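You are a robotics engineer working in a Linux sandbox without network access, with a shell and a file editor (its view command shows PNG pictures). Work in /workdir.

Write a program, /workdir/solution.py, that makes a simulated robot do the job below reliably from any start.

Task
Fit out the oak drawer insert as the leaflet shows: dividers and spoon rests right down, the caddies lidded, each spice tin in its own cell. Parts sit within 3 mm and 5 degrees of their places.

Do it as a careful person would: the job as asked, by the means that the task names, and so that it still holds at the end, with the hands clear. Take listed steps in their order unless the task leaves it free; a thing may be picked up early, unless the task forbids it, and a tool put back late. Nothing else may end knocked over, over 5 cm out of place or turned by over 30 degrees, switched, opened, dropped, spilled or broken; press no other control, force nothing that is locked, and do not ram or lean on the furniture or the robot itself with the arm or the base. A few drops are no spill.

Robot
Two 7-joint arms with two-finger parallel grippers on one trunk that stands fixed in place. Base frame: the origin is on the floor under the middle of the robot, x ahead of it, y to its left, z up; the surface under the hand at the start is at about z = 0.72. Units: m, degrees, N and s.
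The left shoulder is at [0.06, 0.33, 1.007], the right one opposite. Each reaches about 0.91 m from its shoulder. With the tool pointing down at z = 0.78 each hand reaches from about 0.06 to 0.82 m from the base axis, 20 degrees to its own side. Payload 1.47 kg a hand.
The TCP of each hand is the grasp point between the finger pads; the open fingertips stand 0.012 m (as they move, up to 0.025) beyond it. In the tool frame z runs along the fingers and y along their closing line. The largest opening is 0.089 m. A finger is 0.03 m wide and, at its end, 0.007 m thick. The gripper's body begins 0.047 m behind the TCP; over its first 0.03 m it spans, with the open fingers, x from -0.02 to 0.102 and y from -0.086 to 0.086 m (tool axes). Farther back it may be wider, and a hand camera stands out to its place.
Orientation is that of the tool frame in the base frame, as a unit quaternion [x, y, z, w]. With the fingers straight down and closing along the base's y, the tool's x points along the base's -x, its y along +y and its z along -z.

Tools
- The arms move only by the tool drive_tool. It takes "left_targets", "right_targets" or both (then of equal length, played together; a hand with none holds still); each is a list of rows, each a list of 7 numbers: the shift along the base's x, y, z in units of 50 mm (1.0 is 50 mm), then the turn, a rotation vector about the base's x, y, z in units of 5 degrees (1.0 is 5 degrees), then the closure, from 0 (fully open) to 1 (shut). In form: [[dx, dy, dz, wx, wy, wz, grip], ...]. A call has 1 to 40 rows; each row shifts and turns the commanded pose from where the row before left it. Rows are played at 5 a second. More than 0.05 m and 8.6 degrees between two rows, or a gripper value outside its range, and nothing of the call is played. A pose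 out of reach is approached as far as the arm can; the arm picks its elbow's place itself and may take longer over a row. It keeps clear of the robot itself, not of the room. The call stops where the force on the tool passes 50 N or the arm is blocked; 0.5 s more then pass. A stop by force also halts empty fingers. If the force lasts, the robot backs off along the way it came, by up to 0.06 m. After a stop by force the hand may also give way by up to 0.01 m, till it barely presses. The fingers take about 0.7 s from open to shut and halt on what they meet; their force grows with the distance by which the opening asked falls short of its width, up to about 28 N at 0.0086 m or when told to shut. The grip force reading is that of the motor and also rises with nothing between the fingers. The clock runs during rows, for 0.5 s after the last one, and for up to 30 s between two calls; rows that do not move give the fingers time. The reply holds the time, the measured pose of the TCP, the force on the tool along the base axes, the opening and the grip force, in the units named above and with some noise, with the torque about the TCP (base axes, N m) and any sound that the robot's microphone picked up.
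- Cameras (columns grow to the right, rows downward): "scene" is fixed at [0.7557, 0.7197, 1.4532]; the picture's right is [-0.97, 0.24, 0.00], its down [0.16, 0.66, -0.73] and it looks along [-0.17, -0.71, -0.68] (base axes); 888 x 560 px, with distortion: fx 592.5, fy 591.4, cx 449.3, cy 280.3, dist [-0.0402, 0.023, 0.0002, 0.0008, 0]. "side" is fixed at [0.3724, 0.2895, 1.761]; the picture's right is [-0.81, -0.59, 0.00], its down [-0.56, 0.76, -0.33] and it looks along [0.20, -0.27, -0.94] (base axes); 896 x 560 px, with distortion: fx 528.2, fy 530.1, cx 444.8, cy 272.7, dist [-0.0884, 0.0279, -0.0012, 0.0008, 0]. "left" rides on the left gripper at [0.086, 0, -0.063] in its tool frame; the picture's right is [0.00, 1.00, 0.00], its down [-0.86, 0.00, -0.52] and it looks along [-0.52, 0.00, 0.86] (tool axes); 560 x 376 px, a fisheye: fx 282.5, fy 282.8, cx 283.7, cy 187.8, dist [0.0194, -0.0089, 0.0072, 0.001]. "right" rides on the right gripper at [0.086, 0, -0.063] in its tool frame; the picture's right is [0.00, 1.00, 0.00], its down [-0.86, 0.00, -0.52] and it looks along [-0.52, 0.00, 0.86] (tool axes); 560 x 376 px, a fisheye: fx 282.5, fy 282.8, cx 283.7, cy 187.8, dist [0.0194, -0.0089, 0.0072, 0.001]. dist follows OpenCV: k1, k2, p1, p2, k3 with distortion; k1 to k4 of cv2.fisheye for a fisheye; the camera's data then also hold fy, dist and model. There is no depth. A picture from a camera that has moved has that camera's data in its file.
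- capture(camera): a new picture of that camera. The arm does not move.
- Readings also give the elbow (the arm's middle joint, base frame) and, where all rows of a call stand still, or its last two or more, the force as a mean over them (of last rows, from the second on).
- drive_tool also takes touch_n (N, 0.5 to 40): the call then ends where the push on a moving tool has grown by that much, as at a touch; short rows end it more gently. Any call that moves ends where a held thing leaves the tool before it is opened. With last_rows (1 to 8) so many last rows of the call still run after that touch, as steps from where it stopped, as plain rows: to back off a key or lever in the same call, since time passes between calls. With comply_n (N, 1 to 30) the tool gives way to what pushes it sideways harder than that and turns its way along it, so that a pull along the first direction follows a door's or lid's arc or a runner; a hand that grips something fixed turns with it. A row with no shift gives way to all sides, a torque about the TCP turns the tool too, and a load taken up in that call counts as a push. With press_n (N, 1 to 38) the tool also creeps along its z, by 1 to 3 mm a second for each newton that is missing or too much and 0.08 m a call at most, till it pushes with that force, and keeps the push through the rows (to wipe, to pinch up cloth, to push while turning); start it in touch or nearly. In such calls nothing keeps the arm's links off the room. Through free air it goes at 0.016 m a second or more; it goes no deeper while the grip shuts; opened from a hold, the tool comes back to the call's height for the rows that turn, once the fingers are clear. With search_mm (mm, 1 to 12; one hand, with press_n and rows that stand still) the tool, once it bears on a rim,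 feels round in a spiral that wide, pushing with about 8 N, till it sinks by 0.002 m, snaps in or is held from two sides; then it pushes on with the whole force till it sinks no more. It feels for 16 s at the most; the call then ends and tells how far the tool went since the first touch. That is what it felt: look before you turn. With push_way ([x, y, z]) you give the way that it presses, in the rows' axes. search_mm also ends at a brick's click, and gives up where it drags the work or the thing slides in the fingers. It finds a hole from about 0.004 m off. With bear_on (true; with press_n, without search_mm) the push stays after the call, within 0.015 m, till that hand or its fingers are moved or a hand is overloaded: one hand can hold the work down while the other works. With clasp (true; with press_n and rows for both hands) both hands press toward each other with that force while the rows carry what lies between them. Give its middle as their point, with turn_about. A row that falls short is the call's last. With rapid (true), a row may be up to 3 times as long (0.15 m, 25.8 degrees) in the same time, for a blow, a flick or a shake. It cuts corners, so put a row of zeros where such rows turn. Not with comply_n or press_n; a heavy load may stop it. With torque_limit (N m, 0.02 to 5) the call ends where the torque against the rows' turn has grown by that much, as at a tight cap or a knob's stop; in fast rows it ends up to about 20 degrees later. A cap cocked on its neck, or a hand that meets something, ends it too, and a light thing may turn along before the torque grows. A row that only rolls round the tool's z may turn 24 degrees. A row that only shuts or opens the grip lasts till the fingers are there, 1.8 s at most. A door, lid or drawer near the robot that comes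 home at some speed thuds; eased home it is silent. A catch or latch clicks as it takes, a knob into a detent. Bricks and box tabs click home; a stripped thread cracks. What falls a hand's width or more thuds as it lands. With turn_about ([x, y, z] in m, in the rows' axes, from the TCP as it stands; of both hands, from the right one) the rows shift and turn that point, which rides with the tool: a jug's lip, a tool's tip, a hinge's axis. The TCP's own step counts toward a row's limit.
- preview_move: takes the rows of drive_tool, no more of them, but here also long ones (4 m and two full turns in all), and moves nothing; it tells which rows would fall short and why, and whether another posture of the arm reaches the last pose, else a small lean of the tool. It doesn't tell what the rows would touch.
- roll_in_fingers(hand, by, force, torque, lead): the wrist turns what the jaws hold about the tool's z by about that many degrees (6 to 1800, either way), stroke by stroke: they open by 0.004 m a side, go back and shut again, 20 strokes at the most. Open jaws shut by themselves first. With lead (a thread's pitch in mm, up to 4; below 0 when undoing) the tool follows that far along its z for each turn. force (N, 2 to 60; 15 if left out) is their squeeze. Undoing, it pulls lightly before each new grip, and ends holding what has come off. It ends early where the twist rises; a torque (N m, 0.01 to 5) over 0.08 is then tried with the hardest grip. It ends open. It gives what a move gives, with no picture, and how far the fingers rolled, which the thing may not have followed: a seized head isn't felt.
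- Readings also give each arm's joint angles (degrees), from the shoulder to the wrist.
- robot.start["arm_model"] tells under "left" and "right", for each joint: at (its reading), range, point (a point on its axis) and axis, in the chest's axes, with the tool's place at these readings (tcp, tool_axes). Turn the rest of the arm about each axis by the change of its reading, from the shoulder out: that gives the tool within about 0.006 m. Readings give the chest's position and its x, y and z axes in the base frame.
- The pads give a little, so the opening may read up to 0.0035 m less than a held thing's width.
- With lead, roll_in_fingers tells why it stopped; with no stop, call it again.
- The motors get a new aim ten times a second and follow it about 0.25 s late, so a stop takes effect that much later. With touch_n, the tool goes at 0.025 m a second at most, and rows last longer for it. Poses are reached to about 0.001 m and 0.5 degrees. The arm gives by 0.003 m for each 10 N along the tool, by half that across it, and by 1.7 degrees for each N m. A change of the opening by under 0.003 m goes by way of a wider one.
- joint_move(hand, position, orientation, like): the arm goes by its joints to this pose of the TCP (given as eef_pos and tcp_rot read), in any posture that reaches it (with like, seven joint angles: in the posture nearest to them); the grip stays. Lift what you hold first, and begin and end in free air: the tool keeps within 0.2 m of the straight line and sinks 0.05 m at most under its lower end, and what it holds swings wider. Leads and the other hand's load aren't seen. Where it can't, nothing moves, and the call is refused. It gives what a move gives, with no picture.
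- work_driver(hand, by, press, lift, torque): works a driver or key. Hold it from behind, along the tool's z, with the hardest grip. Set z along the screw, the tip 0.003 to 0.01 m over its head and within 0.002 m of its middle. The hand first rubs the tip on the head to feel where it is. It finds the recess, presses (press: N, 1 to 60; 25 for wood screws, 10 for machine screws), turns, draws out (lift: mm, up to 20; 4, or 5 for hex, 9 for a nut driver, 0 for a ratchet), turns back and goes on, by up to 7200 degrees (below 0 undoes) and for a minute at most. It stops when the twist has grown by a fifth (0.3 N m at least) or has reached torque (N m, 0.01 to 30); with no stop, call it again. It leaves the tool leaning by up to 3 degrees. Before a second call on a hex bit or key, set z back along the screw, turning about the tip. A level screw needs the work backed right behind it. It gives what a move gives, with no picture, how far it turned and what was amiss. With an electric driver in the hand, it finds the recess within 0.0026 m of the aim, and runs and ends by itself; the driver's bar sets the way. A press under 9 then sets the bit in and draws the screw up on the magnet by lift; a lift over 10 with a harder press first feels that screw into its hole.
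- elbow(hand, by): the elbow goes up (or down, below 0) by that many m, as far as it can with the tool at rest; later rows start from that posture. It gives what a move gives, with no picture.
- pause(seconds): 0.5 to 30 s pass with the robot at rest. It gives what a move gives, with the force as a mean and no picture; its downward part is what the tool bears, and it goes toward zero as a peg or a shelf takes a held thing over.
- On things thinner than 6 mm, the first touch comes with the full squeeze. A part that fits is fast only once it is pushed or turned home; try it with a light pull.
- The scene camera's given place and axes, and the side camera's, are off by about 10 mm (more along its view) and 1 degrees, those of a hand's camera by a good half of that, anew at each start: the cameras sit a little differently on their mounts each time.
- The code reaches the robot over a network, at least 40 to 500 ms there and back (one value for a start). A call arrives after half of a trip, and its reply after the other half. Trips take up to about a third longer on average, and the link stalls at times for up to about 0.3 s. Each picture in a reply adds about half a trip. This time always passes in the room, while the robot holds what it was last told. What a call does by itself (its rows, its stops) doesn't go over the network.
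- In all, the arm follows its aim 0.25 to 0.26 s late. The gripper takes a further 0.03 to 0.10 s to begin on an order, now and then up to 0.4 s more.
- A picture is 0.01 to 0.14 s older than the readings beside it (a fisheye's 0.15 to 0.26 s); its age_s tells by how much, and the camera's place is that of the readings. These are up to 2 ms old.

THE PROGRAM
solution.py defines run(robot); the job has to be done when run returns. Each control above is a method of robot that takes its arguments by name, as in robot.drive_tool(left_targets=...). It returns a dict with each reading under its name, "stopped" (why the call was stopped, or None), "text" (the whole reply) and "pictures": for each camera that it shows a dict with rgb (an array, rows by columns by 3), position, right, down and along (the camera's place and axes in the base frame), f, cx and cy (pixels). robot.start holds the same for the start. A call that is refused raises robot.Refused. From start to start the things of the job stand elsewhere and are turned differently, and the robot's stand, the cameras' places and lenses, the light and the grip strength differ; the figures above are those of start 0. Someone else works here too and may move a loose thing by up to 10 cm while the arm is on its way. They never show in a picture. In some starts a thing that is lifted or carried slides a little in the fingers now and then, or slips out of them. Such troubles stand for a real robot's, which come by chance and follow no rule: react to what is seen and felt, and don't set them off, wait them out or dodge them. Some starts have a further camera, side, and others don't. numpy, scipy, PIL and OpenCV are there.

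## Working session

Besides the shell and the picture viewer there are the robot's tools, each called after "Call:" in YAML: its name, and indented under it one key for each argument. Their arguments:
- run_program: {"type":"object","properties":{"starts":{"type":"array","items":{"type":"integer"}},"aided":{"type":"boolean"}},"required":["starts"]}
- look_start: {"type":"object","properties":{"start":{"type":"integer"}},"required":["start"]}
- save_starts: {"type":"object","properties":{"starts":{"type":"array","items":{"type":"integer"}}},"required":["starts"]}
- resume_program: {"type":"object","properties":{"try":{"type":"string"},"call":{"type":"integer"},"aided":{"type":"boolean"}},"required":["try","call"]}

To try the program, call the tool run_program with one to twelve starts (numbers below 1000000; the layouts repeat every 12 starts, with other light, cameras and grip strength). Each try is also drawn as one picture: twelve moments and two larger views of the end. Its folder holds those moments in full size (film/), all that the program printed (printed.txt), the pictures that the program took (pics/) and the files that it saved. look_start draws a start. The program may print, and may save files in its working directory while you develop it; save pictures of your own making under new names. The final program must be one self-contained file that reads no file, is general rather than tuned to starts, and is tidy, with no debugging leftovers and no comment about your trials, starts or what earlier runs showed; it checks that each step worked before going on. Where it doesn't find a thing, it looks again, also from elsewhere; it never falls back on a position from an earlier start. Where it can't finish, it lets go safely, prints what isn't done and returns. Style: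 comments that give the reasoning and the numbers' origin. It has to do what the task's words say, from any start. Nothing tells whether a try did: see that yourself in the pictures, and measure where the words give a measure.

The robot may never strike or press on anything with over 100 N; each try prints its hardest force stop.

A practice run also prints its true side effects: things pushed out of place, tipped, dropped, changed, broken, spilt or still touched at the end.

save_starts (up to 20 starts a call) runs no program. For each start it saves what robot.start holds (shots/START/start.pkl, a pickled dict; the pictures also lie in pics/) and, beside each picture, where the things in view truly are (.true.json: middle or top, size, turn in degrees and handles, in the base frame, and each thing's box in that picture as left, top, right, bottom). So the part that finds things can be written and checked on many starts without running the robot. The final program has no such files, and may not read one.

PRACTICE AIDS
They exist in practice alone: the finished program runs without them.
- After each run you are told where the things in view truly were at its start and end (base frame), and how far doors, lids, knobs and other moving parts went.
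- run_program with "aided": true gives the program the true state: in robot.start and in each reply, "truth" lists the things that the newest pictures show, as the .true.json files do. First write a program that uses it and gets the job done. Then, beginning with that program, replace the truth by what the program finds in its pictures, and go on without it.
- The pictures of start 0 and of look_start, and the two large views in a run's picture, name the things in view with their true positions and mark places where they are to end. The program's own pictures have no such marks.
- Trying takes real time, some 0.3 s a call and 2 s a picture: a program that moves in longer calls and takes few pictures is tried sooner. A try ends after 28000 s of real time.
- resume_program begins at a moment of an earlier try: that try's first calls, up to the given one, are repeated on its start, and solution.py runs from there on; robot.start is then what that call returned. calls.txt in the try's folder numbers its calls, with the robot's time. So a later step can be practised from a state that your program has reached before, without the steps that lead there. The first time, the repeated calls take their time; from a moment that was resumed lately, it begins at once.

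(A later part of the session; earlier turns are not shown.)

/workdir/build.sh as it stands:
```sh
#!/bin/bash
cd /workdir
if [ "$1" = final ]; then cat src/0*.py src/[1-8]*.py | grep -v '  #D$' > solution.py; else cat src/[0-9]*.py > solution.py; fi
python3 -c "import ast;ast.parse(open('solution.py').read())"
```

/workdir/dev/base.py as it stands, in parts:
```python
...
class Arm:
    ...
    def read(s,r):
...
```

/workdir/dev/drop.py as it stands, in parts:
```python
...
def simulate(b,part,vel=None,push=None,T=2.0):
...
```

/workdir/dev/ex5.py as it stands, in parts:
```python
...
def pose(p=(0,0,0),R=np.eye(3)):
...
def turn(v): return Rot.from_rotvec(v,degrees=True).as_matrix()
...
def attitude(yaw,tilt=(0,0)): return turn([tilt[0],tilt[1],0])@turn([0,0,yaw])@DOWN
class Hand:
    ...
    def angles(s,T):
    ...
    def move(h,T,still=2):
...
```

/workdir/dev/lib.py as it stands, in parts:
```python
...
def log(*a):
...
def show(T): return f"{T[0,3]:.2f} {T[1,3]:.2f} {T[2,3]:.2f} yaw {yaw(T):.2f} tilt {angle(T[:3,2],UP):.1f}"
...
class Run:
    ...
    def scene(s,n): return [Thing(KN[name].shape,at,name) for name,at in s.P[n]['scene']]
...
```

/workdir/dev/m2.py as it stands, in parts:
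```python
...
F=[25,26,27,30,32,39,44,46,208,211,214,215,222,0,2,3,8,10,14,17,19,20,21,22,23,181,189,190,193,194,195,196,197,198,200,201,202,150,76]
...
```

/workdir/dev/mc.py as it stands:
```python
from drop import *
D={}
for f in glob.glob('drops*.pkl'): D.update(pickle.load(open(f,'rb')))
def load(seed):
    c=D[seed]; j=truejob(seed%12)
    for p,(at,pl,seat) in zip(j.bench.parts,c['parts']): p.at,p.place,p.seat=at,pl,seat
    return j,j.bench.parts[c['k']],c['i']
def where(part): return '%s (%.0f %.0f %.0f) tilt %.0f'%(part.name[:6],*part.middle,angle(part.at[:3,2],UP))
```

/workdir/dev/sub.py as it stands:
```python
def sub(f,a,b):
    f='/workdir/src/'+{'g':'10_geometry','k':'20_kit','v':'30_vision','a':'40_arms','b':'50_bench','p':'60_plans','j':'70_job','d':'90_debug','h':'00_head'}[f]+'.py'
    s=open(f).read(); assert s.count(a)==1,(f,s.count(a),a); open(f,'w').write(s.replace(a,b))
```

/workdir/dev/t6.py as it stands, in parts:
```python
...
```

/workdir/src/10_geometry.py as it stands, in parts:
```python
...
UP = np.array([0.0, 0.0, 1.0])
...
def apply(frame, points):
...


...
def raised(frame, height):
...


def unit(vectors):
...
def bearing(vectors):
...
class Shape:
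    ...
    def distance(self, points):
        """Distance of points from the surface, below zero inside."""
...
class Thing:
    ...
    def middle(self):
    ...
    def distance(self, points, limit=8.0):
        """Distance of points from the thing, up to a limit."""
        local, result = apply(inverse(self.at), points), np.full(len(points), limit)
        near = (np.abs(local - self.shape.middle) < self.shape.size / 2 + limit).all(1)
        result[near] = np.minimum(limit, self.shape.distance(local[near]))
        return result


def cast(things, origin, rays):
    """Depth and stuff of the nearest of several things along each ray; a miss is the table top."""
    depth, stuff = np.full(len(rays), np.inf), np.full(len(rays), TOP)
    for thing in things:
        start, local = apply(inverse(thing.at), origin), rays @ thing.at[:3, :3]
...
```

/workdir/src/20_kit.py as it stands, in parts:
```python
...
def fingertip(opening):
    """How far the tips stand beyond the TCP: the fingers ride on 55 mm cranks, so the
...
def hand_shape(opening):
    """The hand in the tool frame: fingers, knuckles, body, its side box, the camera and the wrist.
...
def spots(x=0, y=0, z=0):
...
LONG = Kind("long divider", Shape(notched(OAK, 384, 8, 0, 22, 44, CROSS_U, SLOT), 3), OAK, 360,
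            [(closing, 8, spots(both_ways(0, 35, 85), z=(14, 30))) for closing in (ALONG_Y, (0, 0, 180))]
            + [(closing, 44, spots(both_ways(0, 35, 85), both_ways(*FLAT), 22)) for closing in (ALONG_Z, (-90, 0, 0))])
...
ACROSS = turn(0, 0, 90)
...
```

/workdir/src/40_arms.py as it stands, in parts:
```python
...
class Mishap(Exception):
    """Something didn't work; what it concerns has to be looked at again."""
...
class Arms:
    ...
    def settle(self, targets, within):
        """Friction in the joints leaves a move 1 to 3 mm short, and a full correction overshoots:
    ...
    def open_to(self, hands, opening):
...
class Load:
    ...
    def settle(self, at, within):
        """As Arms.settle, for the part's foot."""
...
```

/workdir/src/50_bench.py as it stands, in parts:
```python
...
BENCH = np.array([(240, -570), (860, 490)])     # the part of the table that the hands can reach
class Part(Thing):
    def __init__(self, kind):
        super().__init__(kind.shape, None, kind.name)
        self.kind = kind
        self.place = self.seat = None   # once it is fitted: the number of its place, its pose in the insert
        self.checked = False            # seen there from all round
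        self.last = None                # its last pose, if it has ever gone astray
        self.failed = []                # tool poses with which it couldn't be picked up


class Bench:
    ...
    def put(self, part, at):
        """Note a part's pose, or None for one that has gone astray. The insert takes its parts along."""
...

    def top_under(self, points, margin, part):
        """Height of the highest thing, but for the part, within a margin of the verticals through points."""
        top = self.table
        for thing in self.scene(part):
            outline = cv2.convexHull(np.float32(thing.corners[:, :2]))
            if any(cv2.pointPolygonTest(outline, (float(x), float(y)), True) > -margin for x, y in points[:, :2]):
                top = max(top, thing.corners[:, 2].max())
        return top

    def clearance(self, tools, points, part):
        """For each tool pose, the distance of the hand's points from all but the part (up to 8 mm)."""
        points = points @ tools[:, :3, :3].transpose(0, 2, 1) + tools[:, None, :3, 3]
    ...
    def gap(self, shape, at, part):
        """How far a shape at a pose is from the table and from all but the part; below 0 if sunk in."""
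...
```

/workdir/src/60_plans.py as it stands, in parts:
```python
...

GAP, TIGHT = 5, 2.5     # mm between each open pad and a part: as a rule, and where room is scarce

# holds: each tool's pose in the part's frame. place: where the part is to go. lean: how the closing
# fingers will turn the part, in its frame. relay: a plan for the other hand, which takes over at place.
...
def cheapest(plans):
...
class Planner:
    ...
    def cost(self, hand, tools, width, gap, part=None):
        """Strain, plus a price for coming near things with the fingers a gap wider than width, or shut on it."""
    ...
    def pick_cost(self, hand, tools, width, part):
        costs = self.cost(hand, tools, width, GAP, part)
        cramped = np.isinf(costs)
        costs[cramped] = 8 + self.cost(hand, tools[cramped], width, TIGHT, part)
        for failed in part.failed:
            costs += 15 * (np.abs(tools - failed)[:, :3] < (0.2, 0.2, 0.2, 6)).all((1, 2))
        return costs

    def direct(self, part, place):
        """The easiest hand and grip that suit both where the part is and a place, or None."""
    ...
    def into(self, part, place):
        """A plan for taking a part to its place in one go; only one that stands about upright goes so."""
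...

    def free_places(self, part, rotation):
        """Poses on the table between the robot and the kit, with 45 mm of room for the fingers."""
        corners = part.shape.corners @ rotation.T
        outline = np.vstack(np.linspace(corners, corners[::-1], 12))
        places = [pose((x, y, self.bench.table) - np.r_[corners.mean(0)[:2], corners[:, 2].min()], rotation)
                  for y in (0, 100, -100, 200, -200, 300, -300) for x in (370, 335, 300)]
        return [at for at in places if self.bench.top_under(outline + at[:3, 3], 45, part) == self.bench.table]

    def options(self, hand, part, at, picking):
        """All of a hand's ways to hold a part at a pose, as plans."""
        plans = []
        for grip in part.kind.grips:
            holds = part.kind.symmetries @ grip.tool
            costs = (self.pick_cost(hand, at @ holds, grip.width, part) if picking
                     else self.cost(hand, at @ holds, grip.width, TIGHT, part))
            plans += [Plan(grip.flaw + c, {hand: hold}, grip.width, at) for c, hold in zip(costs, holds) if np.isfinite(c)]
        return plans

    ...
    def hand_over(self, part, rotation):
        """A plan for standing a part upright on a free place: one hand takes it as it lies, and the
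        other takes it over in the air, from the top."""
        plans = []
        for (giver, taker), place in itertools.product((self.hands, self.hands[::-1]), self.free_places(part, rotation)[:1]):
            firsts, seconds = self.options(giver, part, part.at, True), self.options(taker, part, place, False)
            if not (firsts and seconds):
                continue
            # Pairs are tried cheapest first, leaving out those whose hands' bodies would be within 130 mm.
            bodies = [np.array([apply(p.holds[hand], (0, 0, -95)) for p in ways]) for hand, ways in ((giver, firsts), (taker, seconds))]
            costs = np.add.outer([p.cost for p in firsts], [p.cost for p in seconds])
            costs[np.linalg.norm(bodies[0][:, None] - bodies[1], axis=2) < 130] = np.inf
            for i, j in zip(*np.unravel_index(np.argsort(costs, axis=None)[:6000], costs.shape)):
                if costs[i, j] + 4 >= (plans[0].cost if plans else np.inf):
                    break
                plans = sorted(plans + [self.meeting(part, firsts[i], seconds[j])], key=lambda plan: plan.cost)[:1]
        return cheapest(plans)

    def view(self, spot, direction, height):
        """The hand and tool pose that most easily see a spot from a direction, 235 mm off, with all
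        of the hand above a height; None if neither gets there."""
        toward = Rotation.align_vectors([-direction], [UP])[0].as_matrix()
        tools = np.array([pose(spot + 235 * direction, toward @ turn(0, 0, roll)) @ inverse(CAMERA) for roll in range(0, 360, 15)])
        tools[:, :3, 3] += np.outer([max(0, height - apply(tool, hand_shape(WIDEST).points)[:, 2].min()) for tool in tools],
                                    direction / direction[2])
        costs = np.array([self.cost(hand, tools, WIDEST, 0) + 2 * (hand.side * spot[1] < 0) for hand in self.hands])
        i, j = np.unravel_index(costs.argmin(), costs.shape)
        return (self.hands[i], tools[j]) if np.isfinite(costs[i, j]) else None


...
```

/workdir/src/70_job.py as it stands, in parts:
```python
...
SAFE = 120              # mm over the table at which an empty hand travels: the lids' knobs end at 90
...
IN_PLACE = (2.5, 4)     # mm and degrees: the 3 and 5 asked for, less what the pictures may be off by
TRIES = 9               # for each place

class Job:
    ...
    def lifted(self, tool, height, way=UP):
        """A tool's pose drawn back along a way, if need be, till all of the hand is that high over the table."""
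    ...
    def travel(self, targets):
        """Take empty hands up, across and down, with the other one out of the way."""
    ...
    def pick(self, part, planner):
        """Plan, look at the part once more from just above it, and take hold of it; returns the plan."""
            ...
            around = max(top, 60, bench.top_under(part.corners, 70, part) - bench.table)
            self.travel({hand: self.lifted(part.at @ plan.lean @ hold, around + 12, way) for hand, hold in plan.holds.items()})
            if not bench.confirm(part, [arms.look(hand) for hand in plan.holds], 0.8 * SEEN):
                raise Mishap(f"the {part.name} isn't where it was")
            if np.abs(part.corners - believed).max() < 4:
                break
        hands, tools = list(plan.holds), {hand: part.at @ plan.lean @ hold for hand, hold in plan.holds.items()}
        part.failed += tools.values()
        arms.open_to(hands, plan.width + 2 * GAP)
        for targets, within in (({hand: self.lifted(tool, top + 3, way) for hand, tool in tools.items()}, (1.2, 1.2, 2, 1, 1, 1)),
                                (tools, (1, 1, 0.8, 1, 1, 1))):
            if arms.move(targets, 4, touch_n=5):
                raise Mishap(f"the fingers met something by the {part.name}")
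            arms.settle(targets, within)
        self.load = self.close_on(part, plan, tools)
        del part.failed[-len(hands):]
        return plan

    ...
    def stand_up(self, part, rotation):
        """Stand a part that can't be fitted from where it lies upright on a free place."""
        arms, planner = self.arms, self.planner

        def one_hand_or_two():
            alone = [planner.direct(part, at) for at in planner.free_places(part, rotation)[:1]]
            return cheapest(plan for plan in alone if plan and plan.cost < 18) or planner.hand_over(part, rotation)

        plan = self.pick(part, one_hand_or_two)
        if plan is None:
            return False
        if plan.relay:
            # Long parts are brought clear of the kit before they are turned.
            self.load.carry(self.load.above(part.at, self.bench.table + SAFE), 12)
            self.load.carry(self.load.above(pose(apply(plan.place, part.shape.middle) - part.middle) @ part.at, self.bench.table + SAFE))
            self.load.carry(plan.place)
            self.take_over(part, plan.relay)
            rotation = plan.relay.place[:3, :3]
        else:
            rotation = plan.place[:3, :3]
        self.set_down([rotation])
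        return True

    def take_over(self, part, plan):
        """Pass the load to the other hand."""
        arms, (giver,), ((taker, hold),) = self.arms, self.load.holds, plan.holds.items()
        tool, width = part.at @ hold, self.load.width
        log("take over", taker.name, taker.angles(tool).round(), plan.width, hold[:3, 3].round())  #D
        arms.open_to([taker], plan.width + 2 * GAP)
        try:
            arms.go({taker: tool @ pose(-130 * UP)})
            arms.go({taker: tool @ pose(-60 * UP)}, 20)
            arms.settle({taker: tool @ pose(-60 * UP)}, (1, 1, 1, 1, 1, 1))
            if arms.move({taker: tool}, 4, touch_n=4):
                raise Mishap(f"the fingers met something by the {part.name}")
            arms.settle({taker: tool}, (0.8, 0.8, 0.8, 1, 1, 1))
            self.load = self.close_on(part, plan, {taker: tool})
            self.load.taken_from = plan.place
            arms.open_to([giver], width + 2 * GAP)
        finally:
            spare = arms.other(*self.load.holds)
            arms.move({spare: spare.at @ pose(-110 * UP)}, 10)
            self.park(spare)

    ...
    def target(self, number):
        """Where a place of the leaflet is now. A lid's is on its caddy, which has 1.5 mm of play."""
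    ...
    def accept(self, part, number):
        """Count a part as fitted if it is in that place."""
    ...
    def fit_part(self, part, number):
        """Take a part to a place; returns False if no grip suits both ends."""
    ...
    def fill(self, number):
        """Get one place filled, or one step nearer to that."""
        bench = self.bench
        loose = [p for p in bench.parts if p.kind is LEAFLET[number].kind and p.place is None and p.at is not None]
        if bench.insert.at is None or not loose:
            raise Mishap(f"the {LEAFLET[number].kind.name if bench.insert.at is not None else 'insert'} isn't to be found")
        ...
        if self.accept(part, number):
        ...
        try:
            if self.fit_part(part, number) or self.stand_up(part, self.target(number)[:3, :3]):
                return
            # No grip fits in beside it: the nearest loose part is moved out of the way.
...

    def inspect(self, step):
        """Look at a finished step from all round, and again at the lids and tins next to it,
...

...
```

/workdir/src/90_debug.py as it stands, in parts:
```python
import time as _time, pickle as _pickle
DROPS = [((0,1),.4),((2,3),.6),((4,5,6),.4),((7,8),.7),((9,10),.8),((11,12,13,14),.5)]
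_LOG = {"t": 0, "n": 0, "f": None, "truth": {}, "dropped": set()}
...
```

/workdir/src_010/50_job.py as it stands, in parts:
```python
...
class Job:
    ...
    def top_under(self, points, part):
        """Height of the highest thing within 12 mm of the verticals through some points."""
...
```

View /workdir/view/a.png

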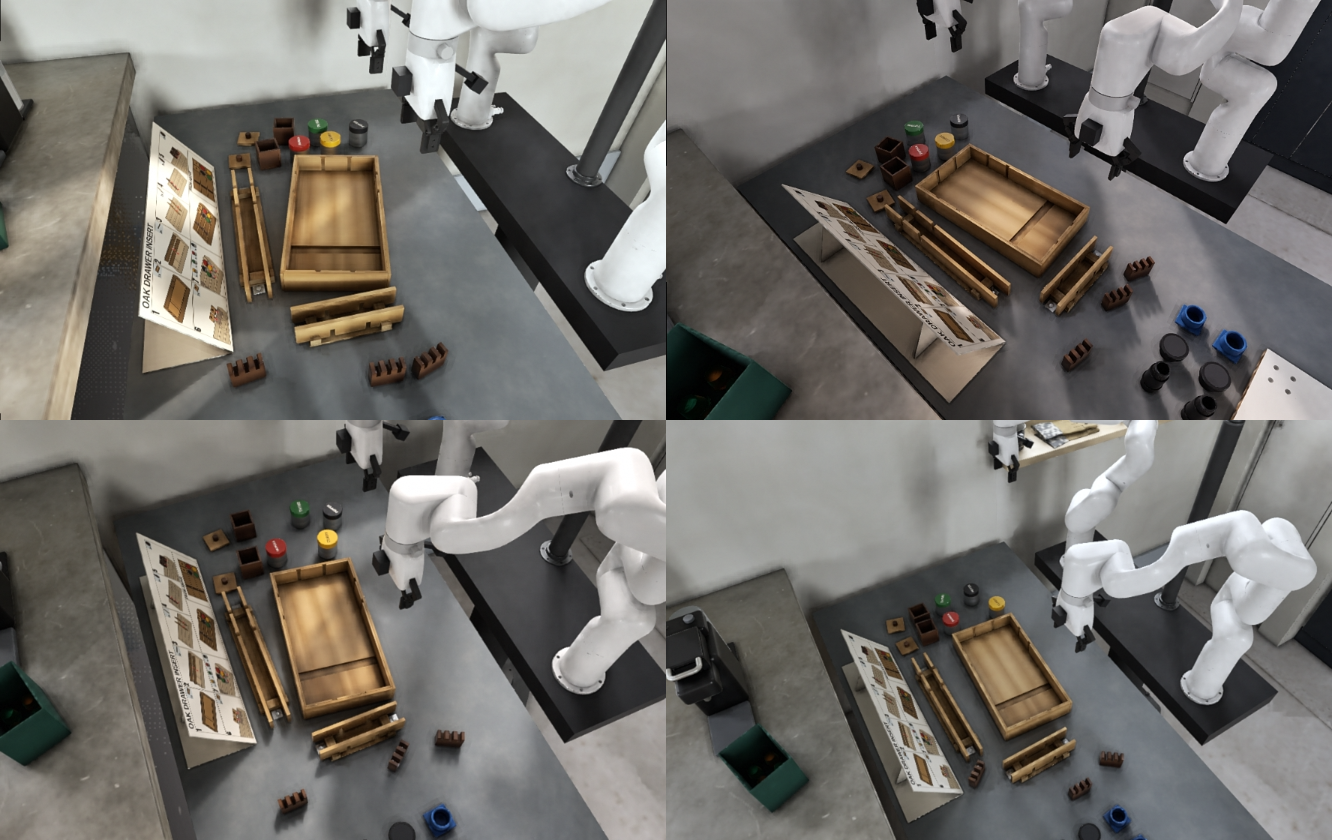

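```bash
cd /workdir/dev; python3 - <<'E'
from sub import sub
sub('b','''    def top_under(self, points, margin, part):
        """Height of the highest thing, but for the part, within a margin of the verticals through points."""
        top = self.table
        for thing in self.scene(part):
            outline = cv2.convexHull(np.float32(thing.corners[:, :2]))
            if any(cv2.pointPolygonTest(outline, (float(x), float(y)), True) > -margin for x, y in points[:, :2]):
                top = max(top, thing.corners[:, 2].max())
        return top
''','''    def top_under(self, points, margin, part):
        """Height of the highest thing, but for the part, within a margin of the verticals through points."""
        return max([self.table] + [t.corners[:, 2].max() for t in self.scene(part) if t.beside(points).min() < margin])

    def openness(self, part, at):
        """How freely a part would lie at a pose: its points' mean distance from other things, of
        which 40 mm is all that fingers need, less what it lies beyond the reach of an upright hand."""
        points = apply(at, part.shape.points[::len(part.shape.points) // 60])
        room = np.min([thing.beside(points) for thing in self.scene(part)], 0)
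        return np.clip(room, -10, 40).mean() - max(0, apply(at, part.shape.middle)[0] - 740) / 3
''')
sub('g','''        result[near] = np.minimum(limit, self.shape.distance(local[near]))
        return result
''','''        result[near] = np.minimum(limit, self.shape.distance(local[near]))
        return result

    def beside(self, points):
        """Distance of points from the thing's outline as seen from above, below zero inside."""
        outline = cv2.convexHull(np.float32(self.corners[:, :2]))
        return np.array([-cv2.pointPolygonTest(outline, (float(x), float(y)), True) for x, y in points[:, :2]])
''')
sub('p','''        for failed in part.failed:
            costs += 15 * (np.abs(tools - failed)[:, :3] < (0.2, 0.2, 0.2, 6)).all((1, 2))
        return costs
''','''        return costs + 15 * part.tried(tools)
''')
sub('b','''        self.failed = []                # tool poses with which it couldn't be picked up
''','''        self.failed = []                # tool poses with which it couldn't be picked up or pushed

    def tried(self, tools):
        """How often each of these tool poses has failed, give or take 12 degrees and 6 mm."""
        return sum((np.abs(tools - failed)[..., :3, :] < (0.2, 0.2, 0.2, 6)).all((-1, -2)) for failed in self.failed)
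''')
sub('p','''    def view(self, spot''','''    def shove(self, part):
        """The push with shut fingers that brings a part most into the open, as the hand, its pose
        where the push begins, and its shift; None if no push gains anything."""
        bench, best, most = self.bench, None, 1.0
        strokes, present = np.arange(0, 300, 15.0), bench.openness(part, part.at)
        bounds = np.minimum(BENCH[0], part.corners.min(0)[:2]), np.maximum(BENCH[1], part.corners.max(0)[:2] + 5)

        def slides(at):
            corners = apply(at, part.shape.corners)[:, :2]
            return ((corners >= bounds[0]) & (corners <= bounds[1])).all() and bench.gap(part.shape, raised(at, 1), part) >= 0

        for yaw in bearing(part.at[:3, 0]) + np.arange(0, 360, 30):
            way = turn(0, 0, yaw)[:, 0]
            poses = itertools.takewhile(slides, (pose(stroke * way) @ part.at for stroke in strokes))
            gains = np.array([bench.openness(part, at) - present - stroke / 50 for at, stroke in zip(poses, strokes)] or [0])
            for hand, quarter, tilt_x, tilt_y, rise in itertools.product(self.hands, range(4), (0, -20, 20), (0, -15, -30), (2, 9, 16, 22, 30)):
                rotation = attitude(yaw + 90 * quarter, tilt_x, tilt_y)
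                # A finger's flat back steers the part better than its edge; a low push doesn't topple it.
                price = (quarter % 2 == 0) + rise / 15 + np.hypot(tilt_x, tilt_y) / 30
                tool = self.behind(part, way, rotation, bench.table + rise) if gains.max() - price > most else None
                if tool is not None:
                    costs = self.cost(hand, np.array([pose(s * way) @ tool for s in np.r_[0, strokes[:len(gains)] + RUN_UP]]), 0, 0, part)
                    worth = gains - np.maximum.accumulate(costs)[1:] / 4 - price - 10 * part.tried(tool)
                    if worth.max() > most:
                        best, most = (hand, tool, (strokes[worth.argmax()] + RUN_UP) * way), worth.max()
        return best

    def behind(self, part, way, rotation, height):
        """The pose of shut fingers, with their lowest corner at a height, that is RUN_UP short of
        meeting a part on a line through its middle; None if their last 15 mm would miss it."""
        tip = spots((-15, 15), (-7, 7), fingertip(0)) @ rotation.T
        lowest = tip[tip[:, 2] < tip[:, 2].min() + 3].mean(0)
        tool = pose(np.r_[part.middle[:2] - lowest[:2], height - tip[:, 2].min()], rotation)
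        points = apply(tool, hand_shape(0).points)
        points = points[points[:, 2] < part.corners[:, 2].max() + 2]
        for back in np.arange(((part.middle - part.corners) @ way).max() + 30, 0, -2.5):
            touching = points[part.distance(points - back * way) < 0.5]
            if len(touching):
                beneath = part.distance(points - (back - 3) * way + 2 * UP) < 0
                return pose(-(back + RUN_UP) * way) @ tool if touching[:, 2].min() < height + 15 and beneath.any() else None
        return None

    def view(self, spot''')
sub('p','''GAP, TIGHT = 5, 2.5     # mm between each open pad and a part: as a rule, and where room is scarce
''','''GAP, TIGHT = 5, 2.5     # mm between each open pad and a part: as a rule, and where room is scarce
RUN_UP = 7              # mm behind a part at which the fingers come down to push it
''')
E
cat > m3.py <<'E'
from m2 import *
def way(j,part,i):
    P=j.planner; tg=j.target(i)
    if P.into(part,tg): return 'into'
    al=[P.direct(part,at) for at in P.free_places(part,tg[:3,:3])[:1]]
    if cheapest(p for p in al if p and p.cost<18): return 'alone'
    return 'over' if P.hand_over(part,tg[:3,:3]) else None
seeds=F[int(sys.argv[1])::2] if len(sys.argv)==2 else list(map(int,sys.argv[2:]))
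for s in seeds:
    j,part,i=load(s); out=[where(part)]; t0=time.time()
    for k in range(4):
        r=way(j,part,i)
        if r: out.append(r); break
        t1=time.time(); sh=j.planner.shove(part)
        if sh is None: out.append('NOSHOVE'); break
        h,tool,shift=sh; part.failed.append(tool)
        simulate(j.bench,part,None,(tool,shift),1.0)
        out.append('%s%s %.0fs-> %s'%(h.name[0],shift[:2].round().astype(int).tolist(),time.time()-t1,where(part)[6:]))
    else: out.append('STUCK')
    print(s,*out,flush=True)
E
(timeout 560 python3 m3.py 0 > /tmp/a0 2>&1 &  timeout 560 python3 m3.py 1 > /tmp/a1 2>&1; wait); cat /tmp/a0 /tmp/a1
```

```text
25 cross  (620 263 743) tilt 90 l[-277, 0] 2s->  (488 265 737) tilt 90 over
27 cross  (614 263 743) tilt 90 l[-247, 1] 2s->  (488 265 737) tilt 90 over
32 cross  (628 216 735) tilt 59 l[-277, 3] 3s->  (550 218 735) tilt 57 l[-187, 3] 2s->  (432 223 724) tilt 90 over
44 cross  (611 236 754) tilt 32 l[-232, 0] 1s->  (432 222 724) tilt 90 over
208 cross  (618 207 737) tilt 111 l[-167, 41] 2s->  (463 267 735) tilt 92 over
214 cross  (623 211 734) tilt 118 l[-277, -8] 1s->  (477 210 724) tilt 90 l[-127, 7] 1s->  (357 216 724) tilt 90 NOSHOVE
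222 cross  (604 241 743) tilt 90 over
2 long d (710 5 734) tilt 60 NOSHOVE
8 long d (766 -5 746) tilt 76 r[0, 187] 6s->  (766 176 743) tilt 76 over
14 long d (710 -1 733) tilt 63 NOSHOVE
19 long d (796 -15 754) tilt 3 r[52, -1] 4s->  (2059 -674 -8438) tilt 109 NOSHOVE
21 long d (677 -24 738) tilt 47 NOSHOVE
23 long d (846 -11 724) tilt 90 NOSHOVE
189 long d (672 -18 742) tilt 0 NOSHOVE
193 long d (768 10 743) tilt 90 l[-49, -84] 10s->  (721 8 735) tilt 58 NOSHOVE
195 long d (818 -7 736) tilt 126 r[0, 277] 5s->  (830 40 724) tilt 90 NOSHOVE
197 long d (673 -3 742) tilt 0 NOSHOVE
200 long d (793 -22 754) tilt 10 r[-4, 292] 4s->  (793 264 745) tilt 1 l[-52, 0] 1s->  (748 257 736) tilt 90 over
202 long d (684 -10 742) tilt 23 NOSHOVE
76 spoon  (590 228 734) tilt 90 NOSHOVE
26 cross  (613 223 752) tilt 62 l[140, -25] 1s->  (745 188 742) tilt 42 NOSHOVE
30 cross  (613 238 748) tilt 74 l[-275, -34] 2s->  (521 226 740) tilt 90 over
39 cross  (615 332 734) tilt 120 l[-245, -34] 2s->  (382 305 724) tilt 90 over
46 cross  (611 260 743) tilt 90 l[-229, 36] 2s->  (507 270 739) tilt 90 l[-127, -1] 2s->  (433 269 724) tilt 90 l[-45, 26] 2s->  (428 293 724) tilt 90 NOSHOVE
211 cross  (623 262 743) tilt 90 l[-262, -5] 2s->  (479 256 736) tilt 90 over
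215 cross  (607 243 748) tilt 52 over
0 long d (773 -4 758) tilt 41 NOSHOVE
3 long d (724 -9 735) tilt 90 NOSHOVE
10 long d (712 -5 724) tilt 90 NOSHOVE
17 long d (709 -13 733) tilt 64 NOSHOVE
20 long d (815 -16 737) tilt 131 r[0, 292] 5s->  (830 29 724) tilt 90 NOSHOVE
22 long d (800 -3 755) tilt 3 l[43, -29] 4s->  (904 -29 724) tilt 90 NOSHOVE
181 long d (698 15 729) tilt 103 NOSHOVE
190 long d (723 7 736) tilt 56 l[-37, 0] 4s->  (711 7 724) tilt 90 NOSHOVE
194 long d (794 -8 754) tilt 11 r[-1, 292] 8s->  (804 275 735) tilt 90 l[-82, -3] 3s->  (764 264 724) tilt 90 over
196 long d (686 -8 741) tilt 33 NOSHOVE
198 long d (836 -15 724) tilt 90 NOSHOVE
201 long d (700 -17 724) tilt 90 NOSHOVE
150 paprik (555 -236 748) tilt 89 over
```

```bash
cd /workdir/dev; cat > m4.py <<'E'
from m2 import *
j,part,i=load(214); P=j.planner; tg=j.target(i)
for xy,yw in (((357,216),0),((433,269),-10),((400,100),0),((400,-100),30),((350,300),60)):
  for roll in (90,-90):
    R=turn(0,0,yw)@turn(roll,0,0); part.at=pose(np.array([*xy,724])-R@part.shape.middle,R)
    pl=P.free_places(part,tg[:3,:3])[:1]
    print(xy,roll,[p[:2,3].round() for p in pl],[len(P.options(h,part,part.at,True)) for h in j.arms.hands],[len(P.options(h,part,pl[0],False)) for h in j.arms.hands],end=' ')
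    t=time.time(); r=P.hand_over(part,tg[:3,:3]); print(r and round(r.cost),round(time.time()-t))
E
python3 m4.py; python3 m3.py 0 214 46 76 26
```

```text
(357, 216) 90 [array([300., 200.])] [20, 0] [58, 0] None 1
(357, 216) -90 [array([300., 200.])] [37, 0] [58, 0] None 1
(433, 269) 90 [array([300., 200.])] [20, 0] [58, 0] None 1
(433, 269) -90 [array([300., 200.])] [35, 0] [58, 0] None 1
(400, 100) 90 [array([300., 200.])] [23, 6] [58, 0] 34 2
(400, 100) -90 [array([300., 200.])] [33, 7] [58, 0] 31 1
(400, -100) 90 [array([300., 200.])] [0, 10] [58, 0] 34 1
(400, -100) -90 [array([300., 200.])] [0, 18] [58, 0] 30 2
(350, 300) 90 [array([300., 200.])] [77, 0] [58, 0] None 1
(350, 300) -90 [array([300., 200.])] [78, 0] [58, 0] None 1
214 cross  (623 211 734) tilt 118 l[-277, -8] 1s->  (477 210 724) tilt 90 l[-127, 7] 1s->  (357 216 724) tilt 90 NOSHOVE
46 cross  (611 260 743) tilt 90 l[-229, 36] 3s->  (507 270 739) tilt 90 l[-127, -1] 2s->  (433 269 724) tilt 90 l[-45, 26] 2s->  (428 293 724) tilt 90 NOSHOVE
76 spoon  (590 228 734) tilt 90 NOSHOVE
26 cross  (613 223 752) tilt 62 l[140, -25] 1s->  (745 188 742) tilt 42 NOSHOVE
```

```bash
cd /workdir/dev; python3 - <<'E'
from sub import sub
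sub('p','''    def options(self, hand, part, at, picking):''','''    def own_places(self, part, rotation):
        """For each hand, the most central free place on its own side, if there is one."""
        places = self.free_places(part, rotation)
        return {hand: at for at in places[::-1] for hand in self.hands if hand.side * apply(at, part.shape.middle)[1] > -1}

    def options(self, hand, part, at, picking):''')
sub('p','''        for (giver, taker), place in itertools.product((self.hands, self.hands[::-1]), self.free_places(part, rotation)[:1]):
            firsts,''','''        for taker, place in self.own_places(part, rotation).items():
            giver = self.hands[taker is self.hands[0]]
            firsts,''')
sub('p','''    def shove(self, part):''','''    def upright(self, part, rotation):
        """A plan for standing a part on a free place: with one hand if that is easy, else with two."""
        alone = [self.direct(part, at) for at in self.own_places(part, rotation).values()]
        return cheapest(plan for plan in alone if plan and plan.cost < 18) or self.hand_over(part, rotation)

    def shove(self, part):''')
sub('j','''        arms, planner = self.arms, self.planner

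        def one_hand_or_two():
            alone = [planner.direct(part, at) for at in planner.free_places(part, rotation)[:1]]
            return cheapest(plan for plan in alone if plan and plan.cost < 18) or planner.hand_over(part, rotation)

        plan = self.pick(part, one_hand_or_two)
''','''        plan = self.pick(part, lambda: self.planner.upright(part, rotation))
''')
sub('p','''        bounds = np.minimum(BENCH[0], part.corners.min(0)[:2]), np.maximum(BENCH[1], part.corners.max(0)[:2] + 5)
''','''        # It stays on the bench, and its far end within reach of another push.
        bounds = np.minimum(BENCH[0], part.corners.min(0)[:2]), np.maximum((790, BENCH[1, 1]), part.corners.max(0)[:2] + 5)
''')
s=open('m3.py').read()
a=s.index('    al=[P.direct'); b=s.index('seeds=')
open('m3.py','w').write(s[:a]+"    p=P.upright(part,tg[:3,:3])\n    return p and ('over' if p.relay else 'alone')\n"+s[b:])
E
(timeout 560 python3 m3.py 0 > /tmp/a0 2>&1 &  timeout 560 python3 m3.py 1 > /tmp/a1 2>&1; wait); cat /tmp/a0 /tmp/a1 | sed 's/tilt /t/g; s/ [0-9]*s->/ ->/g'
```

```text
25 cross  (620 263 743) t90 l[-277, 0] ->  (488 265 737) t90 over
27 cross  (614 263 743) t90 l[-247, 1] ->  (488 265 737) t90 over
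32 cross  (628 216 735) t59 l[-277, 3] ->  (550 218 735) t57 l[-187, 3] ->  (432 223 724) t90 over
44 cross  (611 236 754) t32 l[-232, 0] ->  (432 222 724) t90 over
208 cross  (618 207 737) t111 l[-167, 41] ->  (463 267 735) t92 over
214 cross  (623 211 734) t118 l[-277, -8] ->  (477 210 724) t90 l[-127, 7] ->  (357 216 724) t90 NOSHOVE
222 cross  (604 241 743) t90 over
2 long d (710 5 734) t60 NOSHOVE
8 long d (766 -5 746) t76 r[0, 187] ->  (766 176 743) t76 over
14 long d (710 -1 733) t63 NOSHOVE
19 long d (796 -15 754) t3 NOSHOVE
21 long d (677 -24 738) t47 NOSHOVE
23 long d (846 -11 724) t90 NOSHOVE
189 long d (672 -18 742) t0 NOSHOVE
193 long d (768 10 743) t90 l[-49, -84] ->  (721 8 735) t58 NOSHOVE
195 long d (818 -7 736) t126 r[0, 277] ->  (830 40 724) t90 NOSHOVE
197 long d (673 -3 742) t0 NOSHOVE
200 long d (793 -22 754) t10 r[-4, 292] ->  (793 264 745) t1 l[-52, 0] ->  (748 257 736) t90 over
202 long d (684 -10 742) t23 NOSHOVE
76 spoon  (590 228 734) t90 NOSHOVE
26 cross  (613 223 752) t62 l[66, -12] ->  (672 211 740) t52 NOSHOVE
30 cross  (613 238 748) t74 l[-275, -34] ->  (521 226 740) t90 over
39 cross  (615 332 734) t120 l[-245, -34] ->  (382 305 724) t90 over
46 cross  (611 260 743) t90 l[-229, 36] ->  (507 270 739) t90 l[-127, -1] ->  (433 269 724) t90 l[-45, 26] ->  (428 293 724) t90 NOSHOVE
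211 cross  (623 262 743) t90 l[-262, -5] ->  (479 256 736) t90 over
215 cross  (607 243 748) t52 over
0 long d (773 -4 758) t41 NOSHOVE
3 long d (724 -9 735) t90 NOSHOVE
10 long d (712 -5 724) t90 NOSHOVE
17 long d (709 -13 733) t64 NOSHOVE
20 long d (815 -16 737) t131 r[0, 292] ->  (830 29 724) t90 NOSHOVE
22 long d (800 -3 755) t3 NOSHOVE
181 long d (698 15 729) t103 NOSHOVE
190 long d (723 7 736) t56 l[-37, 0] ->  (711 7 724) t90 NOSHOVE
194 long d (794 -8 754) t11 r[-1, 292] ->  (804 275 735) t90 l[-82, -3] ->  (764 264 724) t90 over
196 long d (686 -8 741) t33 NOSHOVE
198 long d (836 -15 724) t90 NOSHOVE
201 long d (700 -17 724) t90 NOSHOVE
150 paprik (555 -236 748) t89 over
```

```bash
cd /workdir/dev; python3 - <<'E'
from sub import sub
s=open('/workdir/src/60_plans.py').read()
a=s.index('    def free_places('); b=s.index('    def own_places(')
s=s[:a]+'''    def free_places(self, part, rotation):
        """Poses on the table between the robot and the kit, with 45 mm of room for the fingers:
        in the given rotation, then a quarter turn from it, and the most central ones first."""
        places = []
        for lie, y, x in itertools.product((rotation, ACROSS @ rotation), (0, 100, -100, 200, -200, 300, -300), (370, 335, 300)):
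            corners = part.shape.corners @ lie.T
            at = pose((x, y, self.bench.table) - np.r_[corners.mean(0)[:2], corners[:, 2].min()], lie)
            outline = np.vstack(np.linspace(corners, corners[::-1], 12)) + at[:3, 3]
            if outline[:, 0].min() > BENCH[0, 0] and self.bench.top_under(outline, 45, part) == self.bench.table:
                places.append(at)
        return places

'''+s[b:]
open('/workdir/src/60_plans.py','w').write(s)
E
cat > m1.py <<'E'
from mc import *
import collections
C=collections.Counter()
for s in sorted(D)[int(sys.argv[1])::2]:
    j,part,i=load(s); P=j.planner; t0=time.time(); tg=j.target(i)
    if j.accept(part,i): continue
    if len(sys.argv)>2 and not part.name.startswith(tuple(sys.argv[2:])): continue
    r='into' if P.into(part,tg) else None; w=where(part)
    if not r:
        p=P.upright(part,tg[:3,:3]); r=p and ('over' if p.relay else 'alone')
        if p:
            part.at=(p.relay or p).place
            if not P.into(part,tg): r+=' NOINTO '+show(part.at)
    if not r: r='NOMEET' if any(P.options(h,part,part.at,True) for h in j.arms.hands) else 'NOGRIP'
    C[part.name[:5],r[:6]]+=1
    if 'NO' in r and part.kind is not LONG or 'NOINTO' in r or 'MEET' in r: print(s,r,w,'%.0fs'%(time.time()-t0),flush=True)
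print(sorted(C.items()))
E
(timeout 570 python3 m1.py 0 cross long > /tmp/a0 2>&1 &  timeout 570 python3 m1.py 1 cross long > /tmp/a1 2>&1; wait); cat /tmp/a0 /tmp/a1;  python3 m3.py 0 214 46 76 26
```

```text
26 NOGRIP cross  (613 223 752) tilt 62 4s
30 NOGRIP cross  (613 238 748) tilt 74 4s
32 NOGRIP cross  (628 216 735) tilt 59 3s
44 NOGRIP cross  (611 236 754) tilt 32 3s
208 NOGRIP cross  (618 207 737) tilt 111 3s
214 NOGRIP cross  (623 211 734) tilt 118 3s
[(('cross', 'NOGRIP'), 6), (('cross', 'into'), 6), (('cross', 'over'), 12), (('long ', 'NOGRIP'), 13), (('long ', 'alone'), 1), (('long ', 'into'), 6), (('long ', 'over'), 4)]
25 NOGRIP cross  (620 263 743) tilt 90 7s
27 NOGRIP cross  (614 263 743) tilt 90 4s
39 NOGRIP cross  (615 332 734) tilt 120 2s
211 NOGRIP cross  (623 262 743) tilt 90 4s
[(('cross', 'NOGRIP'), 4), (('cross', 'into'), 9), (('cross', 'over'), 11), (('long ', 'NOGRIP'), 11), (('long ', 'alone'), 2), (('long ', 'into'), 7), (('long ', 'over'), 4)]
214 cross  (623 211 734) tilt 118 l[-277, -8] 1s->  (477 210 724) tilt 90 over
46 cross  (611 260 743) tilt 90 over
76 spoon  (590 228 734) tilt 90 NOSHOVE
26 cross  (613 223 752) tilt 62 l[66, -12] 1s->  (672 211 740) tilt 52 NOSHOVE
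```

```bash
cd /workdir/dev; python3 - <<'E'
from sub import sub
sub('j','''        arms.open_to(hands, plan.width + 2 * GAP)
        for targets''','''        roomy = all(np.isfinite(self.planner.cost(hand, tool[None], plan.width, GAP, part)) for hand, tool in tools.items())
        arms.open_to(hands, plan.width + 2 * (GAP if roomy else TIGHT))
        for targets''')
sub('j','''    def take_over(self, part, plan):''','''    def shove(self, part):
        """Push a part that no grip suits out into the open; returns False if no push helps."""
        arms, push = self.arms, self.planner.shove(part)
        if push is None:
            return False
        hand, tool, shift = push
        log("shove", part.name, hand.name, hand.angles(tool).round(), tool[:3, 3].round(), shift.round())  #D
        part.failed.append(tool)
        hand.closure = 1.0
        self.travel({hand: self.lifted(tool, SAFE - 20)})
        # A part weighs 1.5 N at most: a push of 4 N means that it has jammed.
        if not arms.move({hand: raised(tool, 3)}, 4, touch_n=4):
            arms.settle({hand: tool}, (1, 1, 0.8, 1, 1, 1))
            arms.move({hand: pose(shift) @ tool}, 5, touch_n=4)
            gone = (hand.at - tool)[:3, 3] * (1, 1, 0)
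            arms.move({hand: pose(-3 * unit(shift)) @ hand.at})
            self.bench.put(part, pose(gone) @ part.at)
        self.bench.put(part, None)
        self.rise([hand])
        return True

    def take_over(self, part, plan):''')
s=open('/workdir/src/70_job.py').read()
a=s.index('''        try:
            if self.fit_part(part, number) or'''); b=s.index('    def inspect(')
s=s[:a]+'''        # Where neither a grip nor a push will do, a loose part next to it is taken out of the way.
        distances = {p: part.beside(apply(p.at, p.shape.points)).min() for p in bench.parts
                     if p is not part and p.place is None and p.at is not None}
        for chosen in [part] + sorted((p for p in distances if distances[p] < 45), key=distances.get):
            try:
                if chosen.kind is part.kind:
                    moved = self.fit_part(chosen, number) or self.stand_up(chosen, self.target(number)[:3, :3])
                else:
                    moved = self.stand_up(chosen, turn(0, 0, bearing(chosen.at[:3, 0])))
                if moved or chosen is part and self.shove(part):
                    return
            except (Mishap, self.arms.robot.Refused):
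                if self.load is None:
                    bench.put(chosen, None)
                raise
        bench.put(part, None)           # it may lie otherwise than was thought
        raise Mishap(f"no grip suits the {part.name}")

'''+s[b:]
s=s.replace("TRIES = 9 ","TRIES = 12")
open('/workdir/src/70_job.py','w').write(s)
sub('d',"DROPS = [((0,1),.4),((2,3),.6),((4,5,6),.4),((7,8),.7),((9,10),.8),((11,12,13,14),.5)]","DROPS = []")
E
cd ..; ./build.sh; cd dev; (python3 t6.py 0 1 2 3 4 5 > /tmp/a0 & python3 t6.py 6 7 8 9 10 11 > /tmp/a1; wait); cat /tmp/a0 /tmp/a1 | grep -c NONE; head -3 /tmp/a0
```

```text
0
0 lo r18 w8 t15 z19|lo r31 w8 t20 z19|cr l6 w8 t0 z22 3s|cr l6 w8 t0 z22 1s|sp l7 w20 t0 z30 3s|sp l6 w20 t0 z30 1s|sp l8 w20 t22 z13|ca r11 w58 t0 z10 1s|ca r11 w58 t0 z10 1s|li r11 w16 t15 z7 1s|li r11 w16 t8 z10|pe r9 w56 t0 z13 4s|pa r10 w56 t0 z13 x8 5s|th r9 w56 t0 z13 4s|cu r9 w56 t0 z13 4s
1 lo r15 w8 t15 z19|lo r31 w8 t20 z19|cr l6 w8 t0 z22 1s|cr l6 w8 t0 z22 1s|sp l6 w20 t0 z30 1s|sp l7 w20 t0 z30 1s|sp l7 w20 t0 z30 1s|ca r10 w58 t0 z10 1s|ca r11 w58 t0 z10 1s|li r11 w16 t15 z7|li r11 w16 t8 z10|pe r9 w56 t0 z13 3s|pa r10 w56 t0 z13 x8 4s|th r9 w56 t0 z13 3s|cu r9 w56 t0 z13 3s
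2 lo r15 w8 t15 z19|lo r31 w8 t20 z19|cr l6 w8 t0 z22 1s|cr l6 w8 t0 z22 1s|sp l6 w20 t0 z30 1s|sp l6 w20 t0 z24 1s|sp l6 w20 t0 z30 1s|ca r12 w58 t8 z8 1s|ca r11 w58 t0 z10 1s|li r11 w16 t15 z7|li r11 w16 t8 z10|pe r9 w56 t0 z13 3s|pa r10 w56 t0 z13 x8 4s|th r9 w56 t0 z13 3s|cu r9 w56 t0 z13 3s
```

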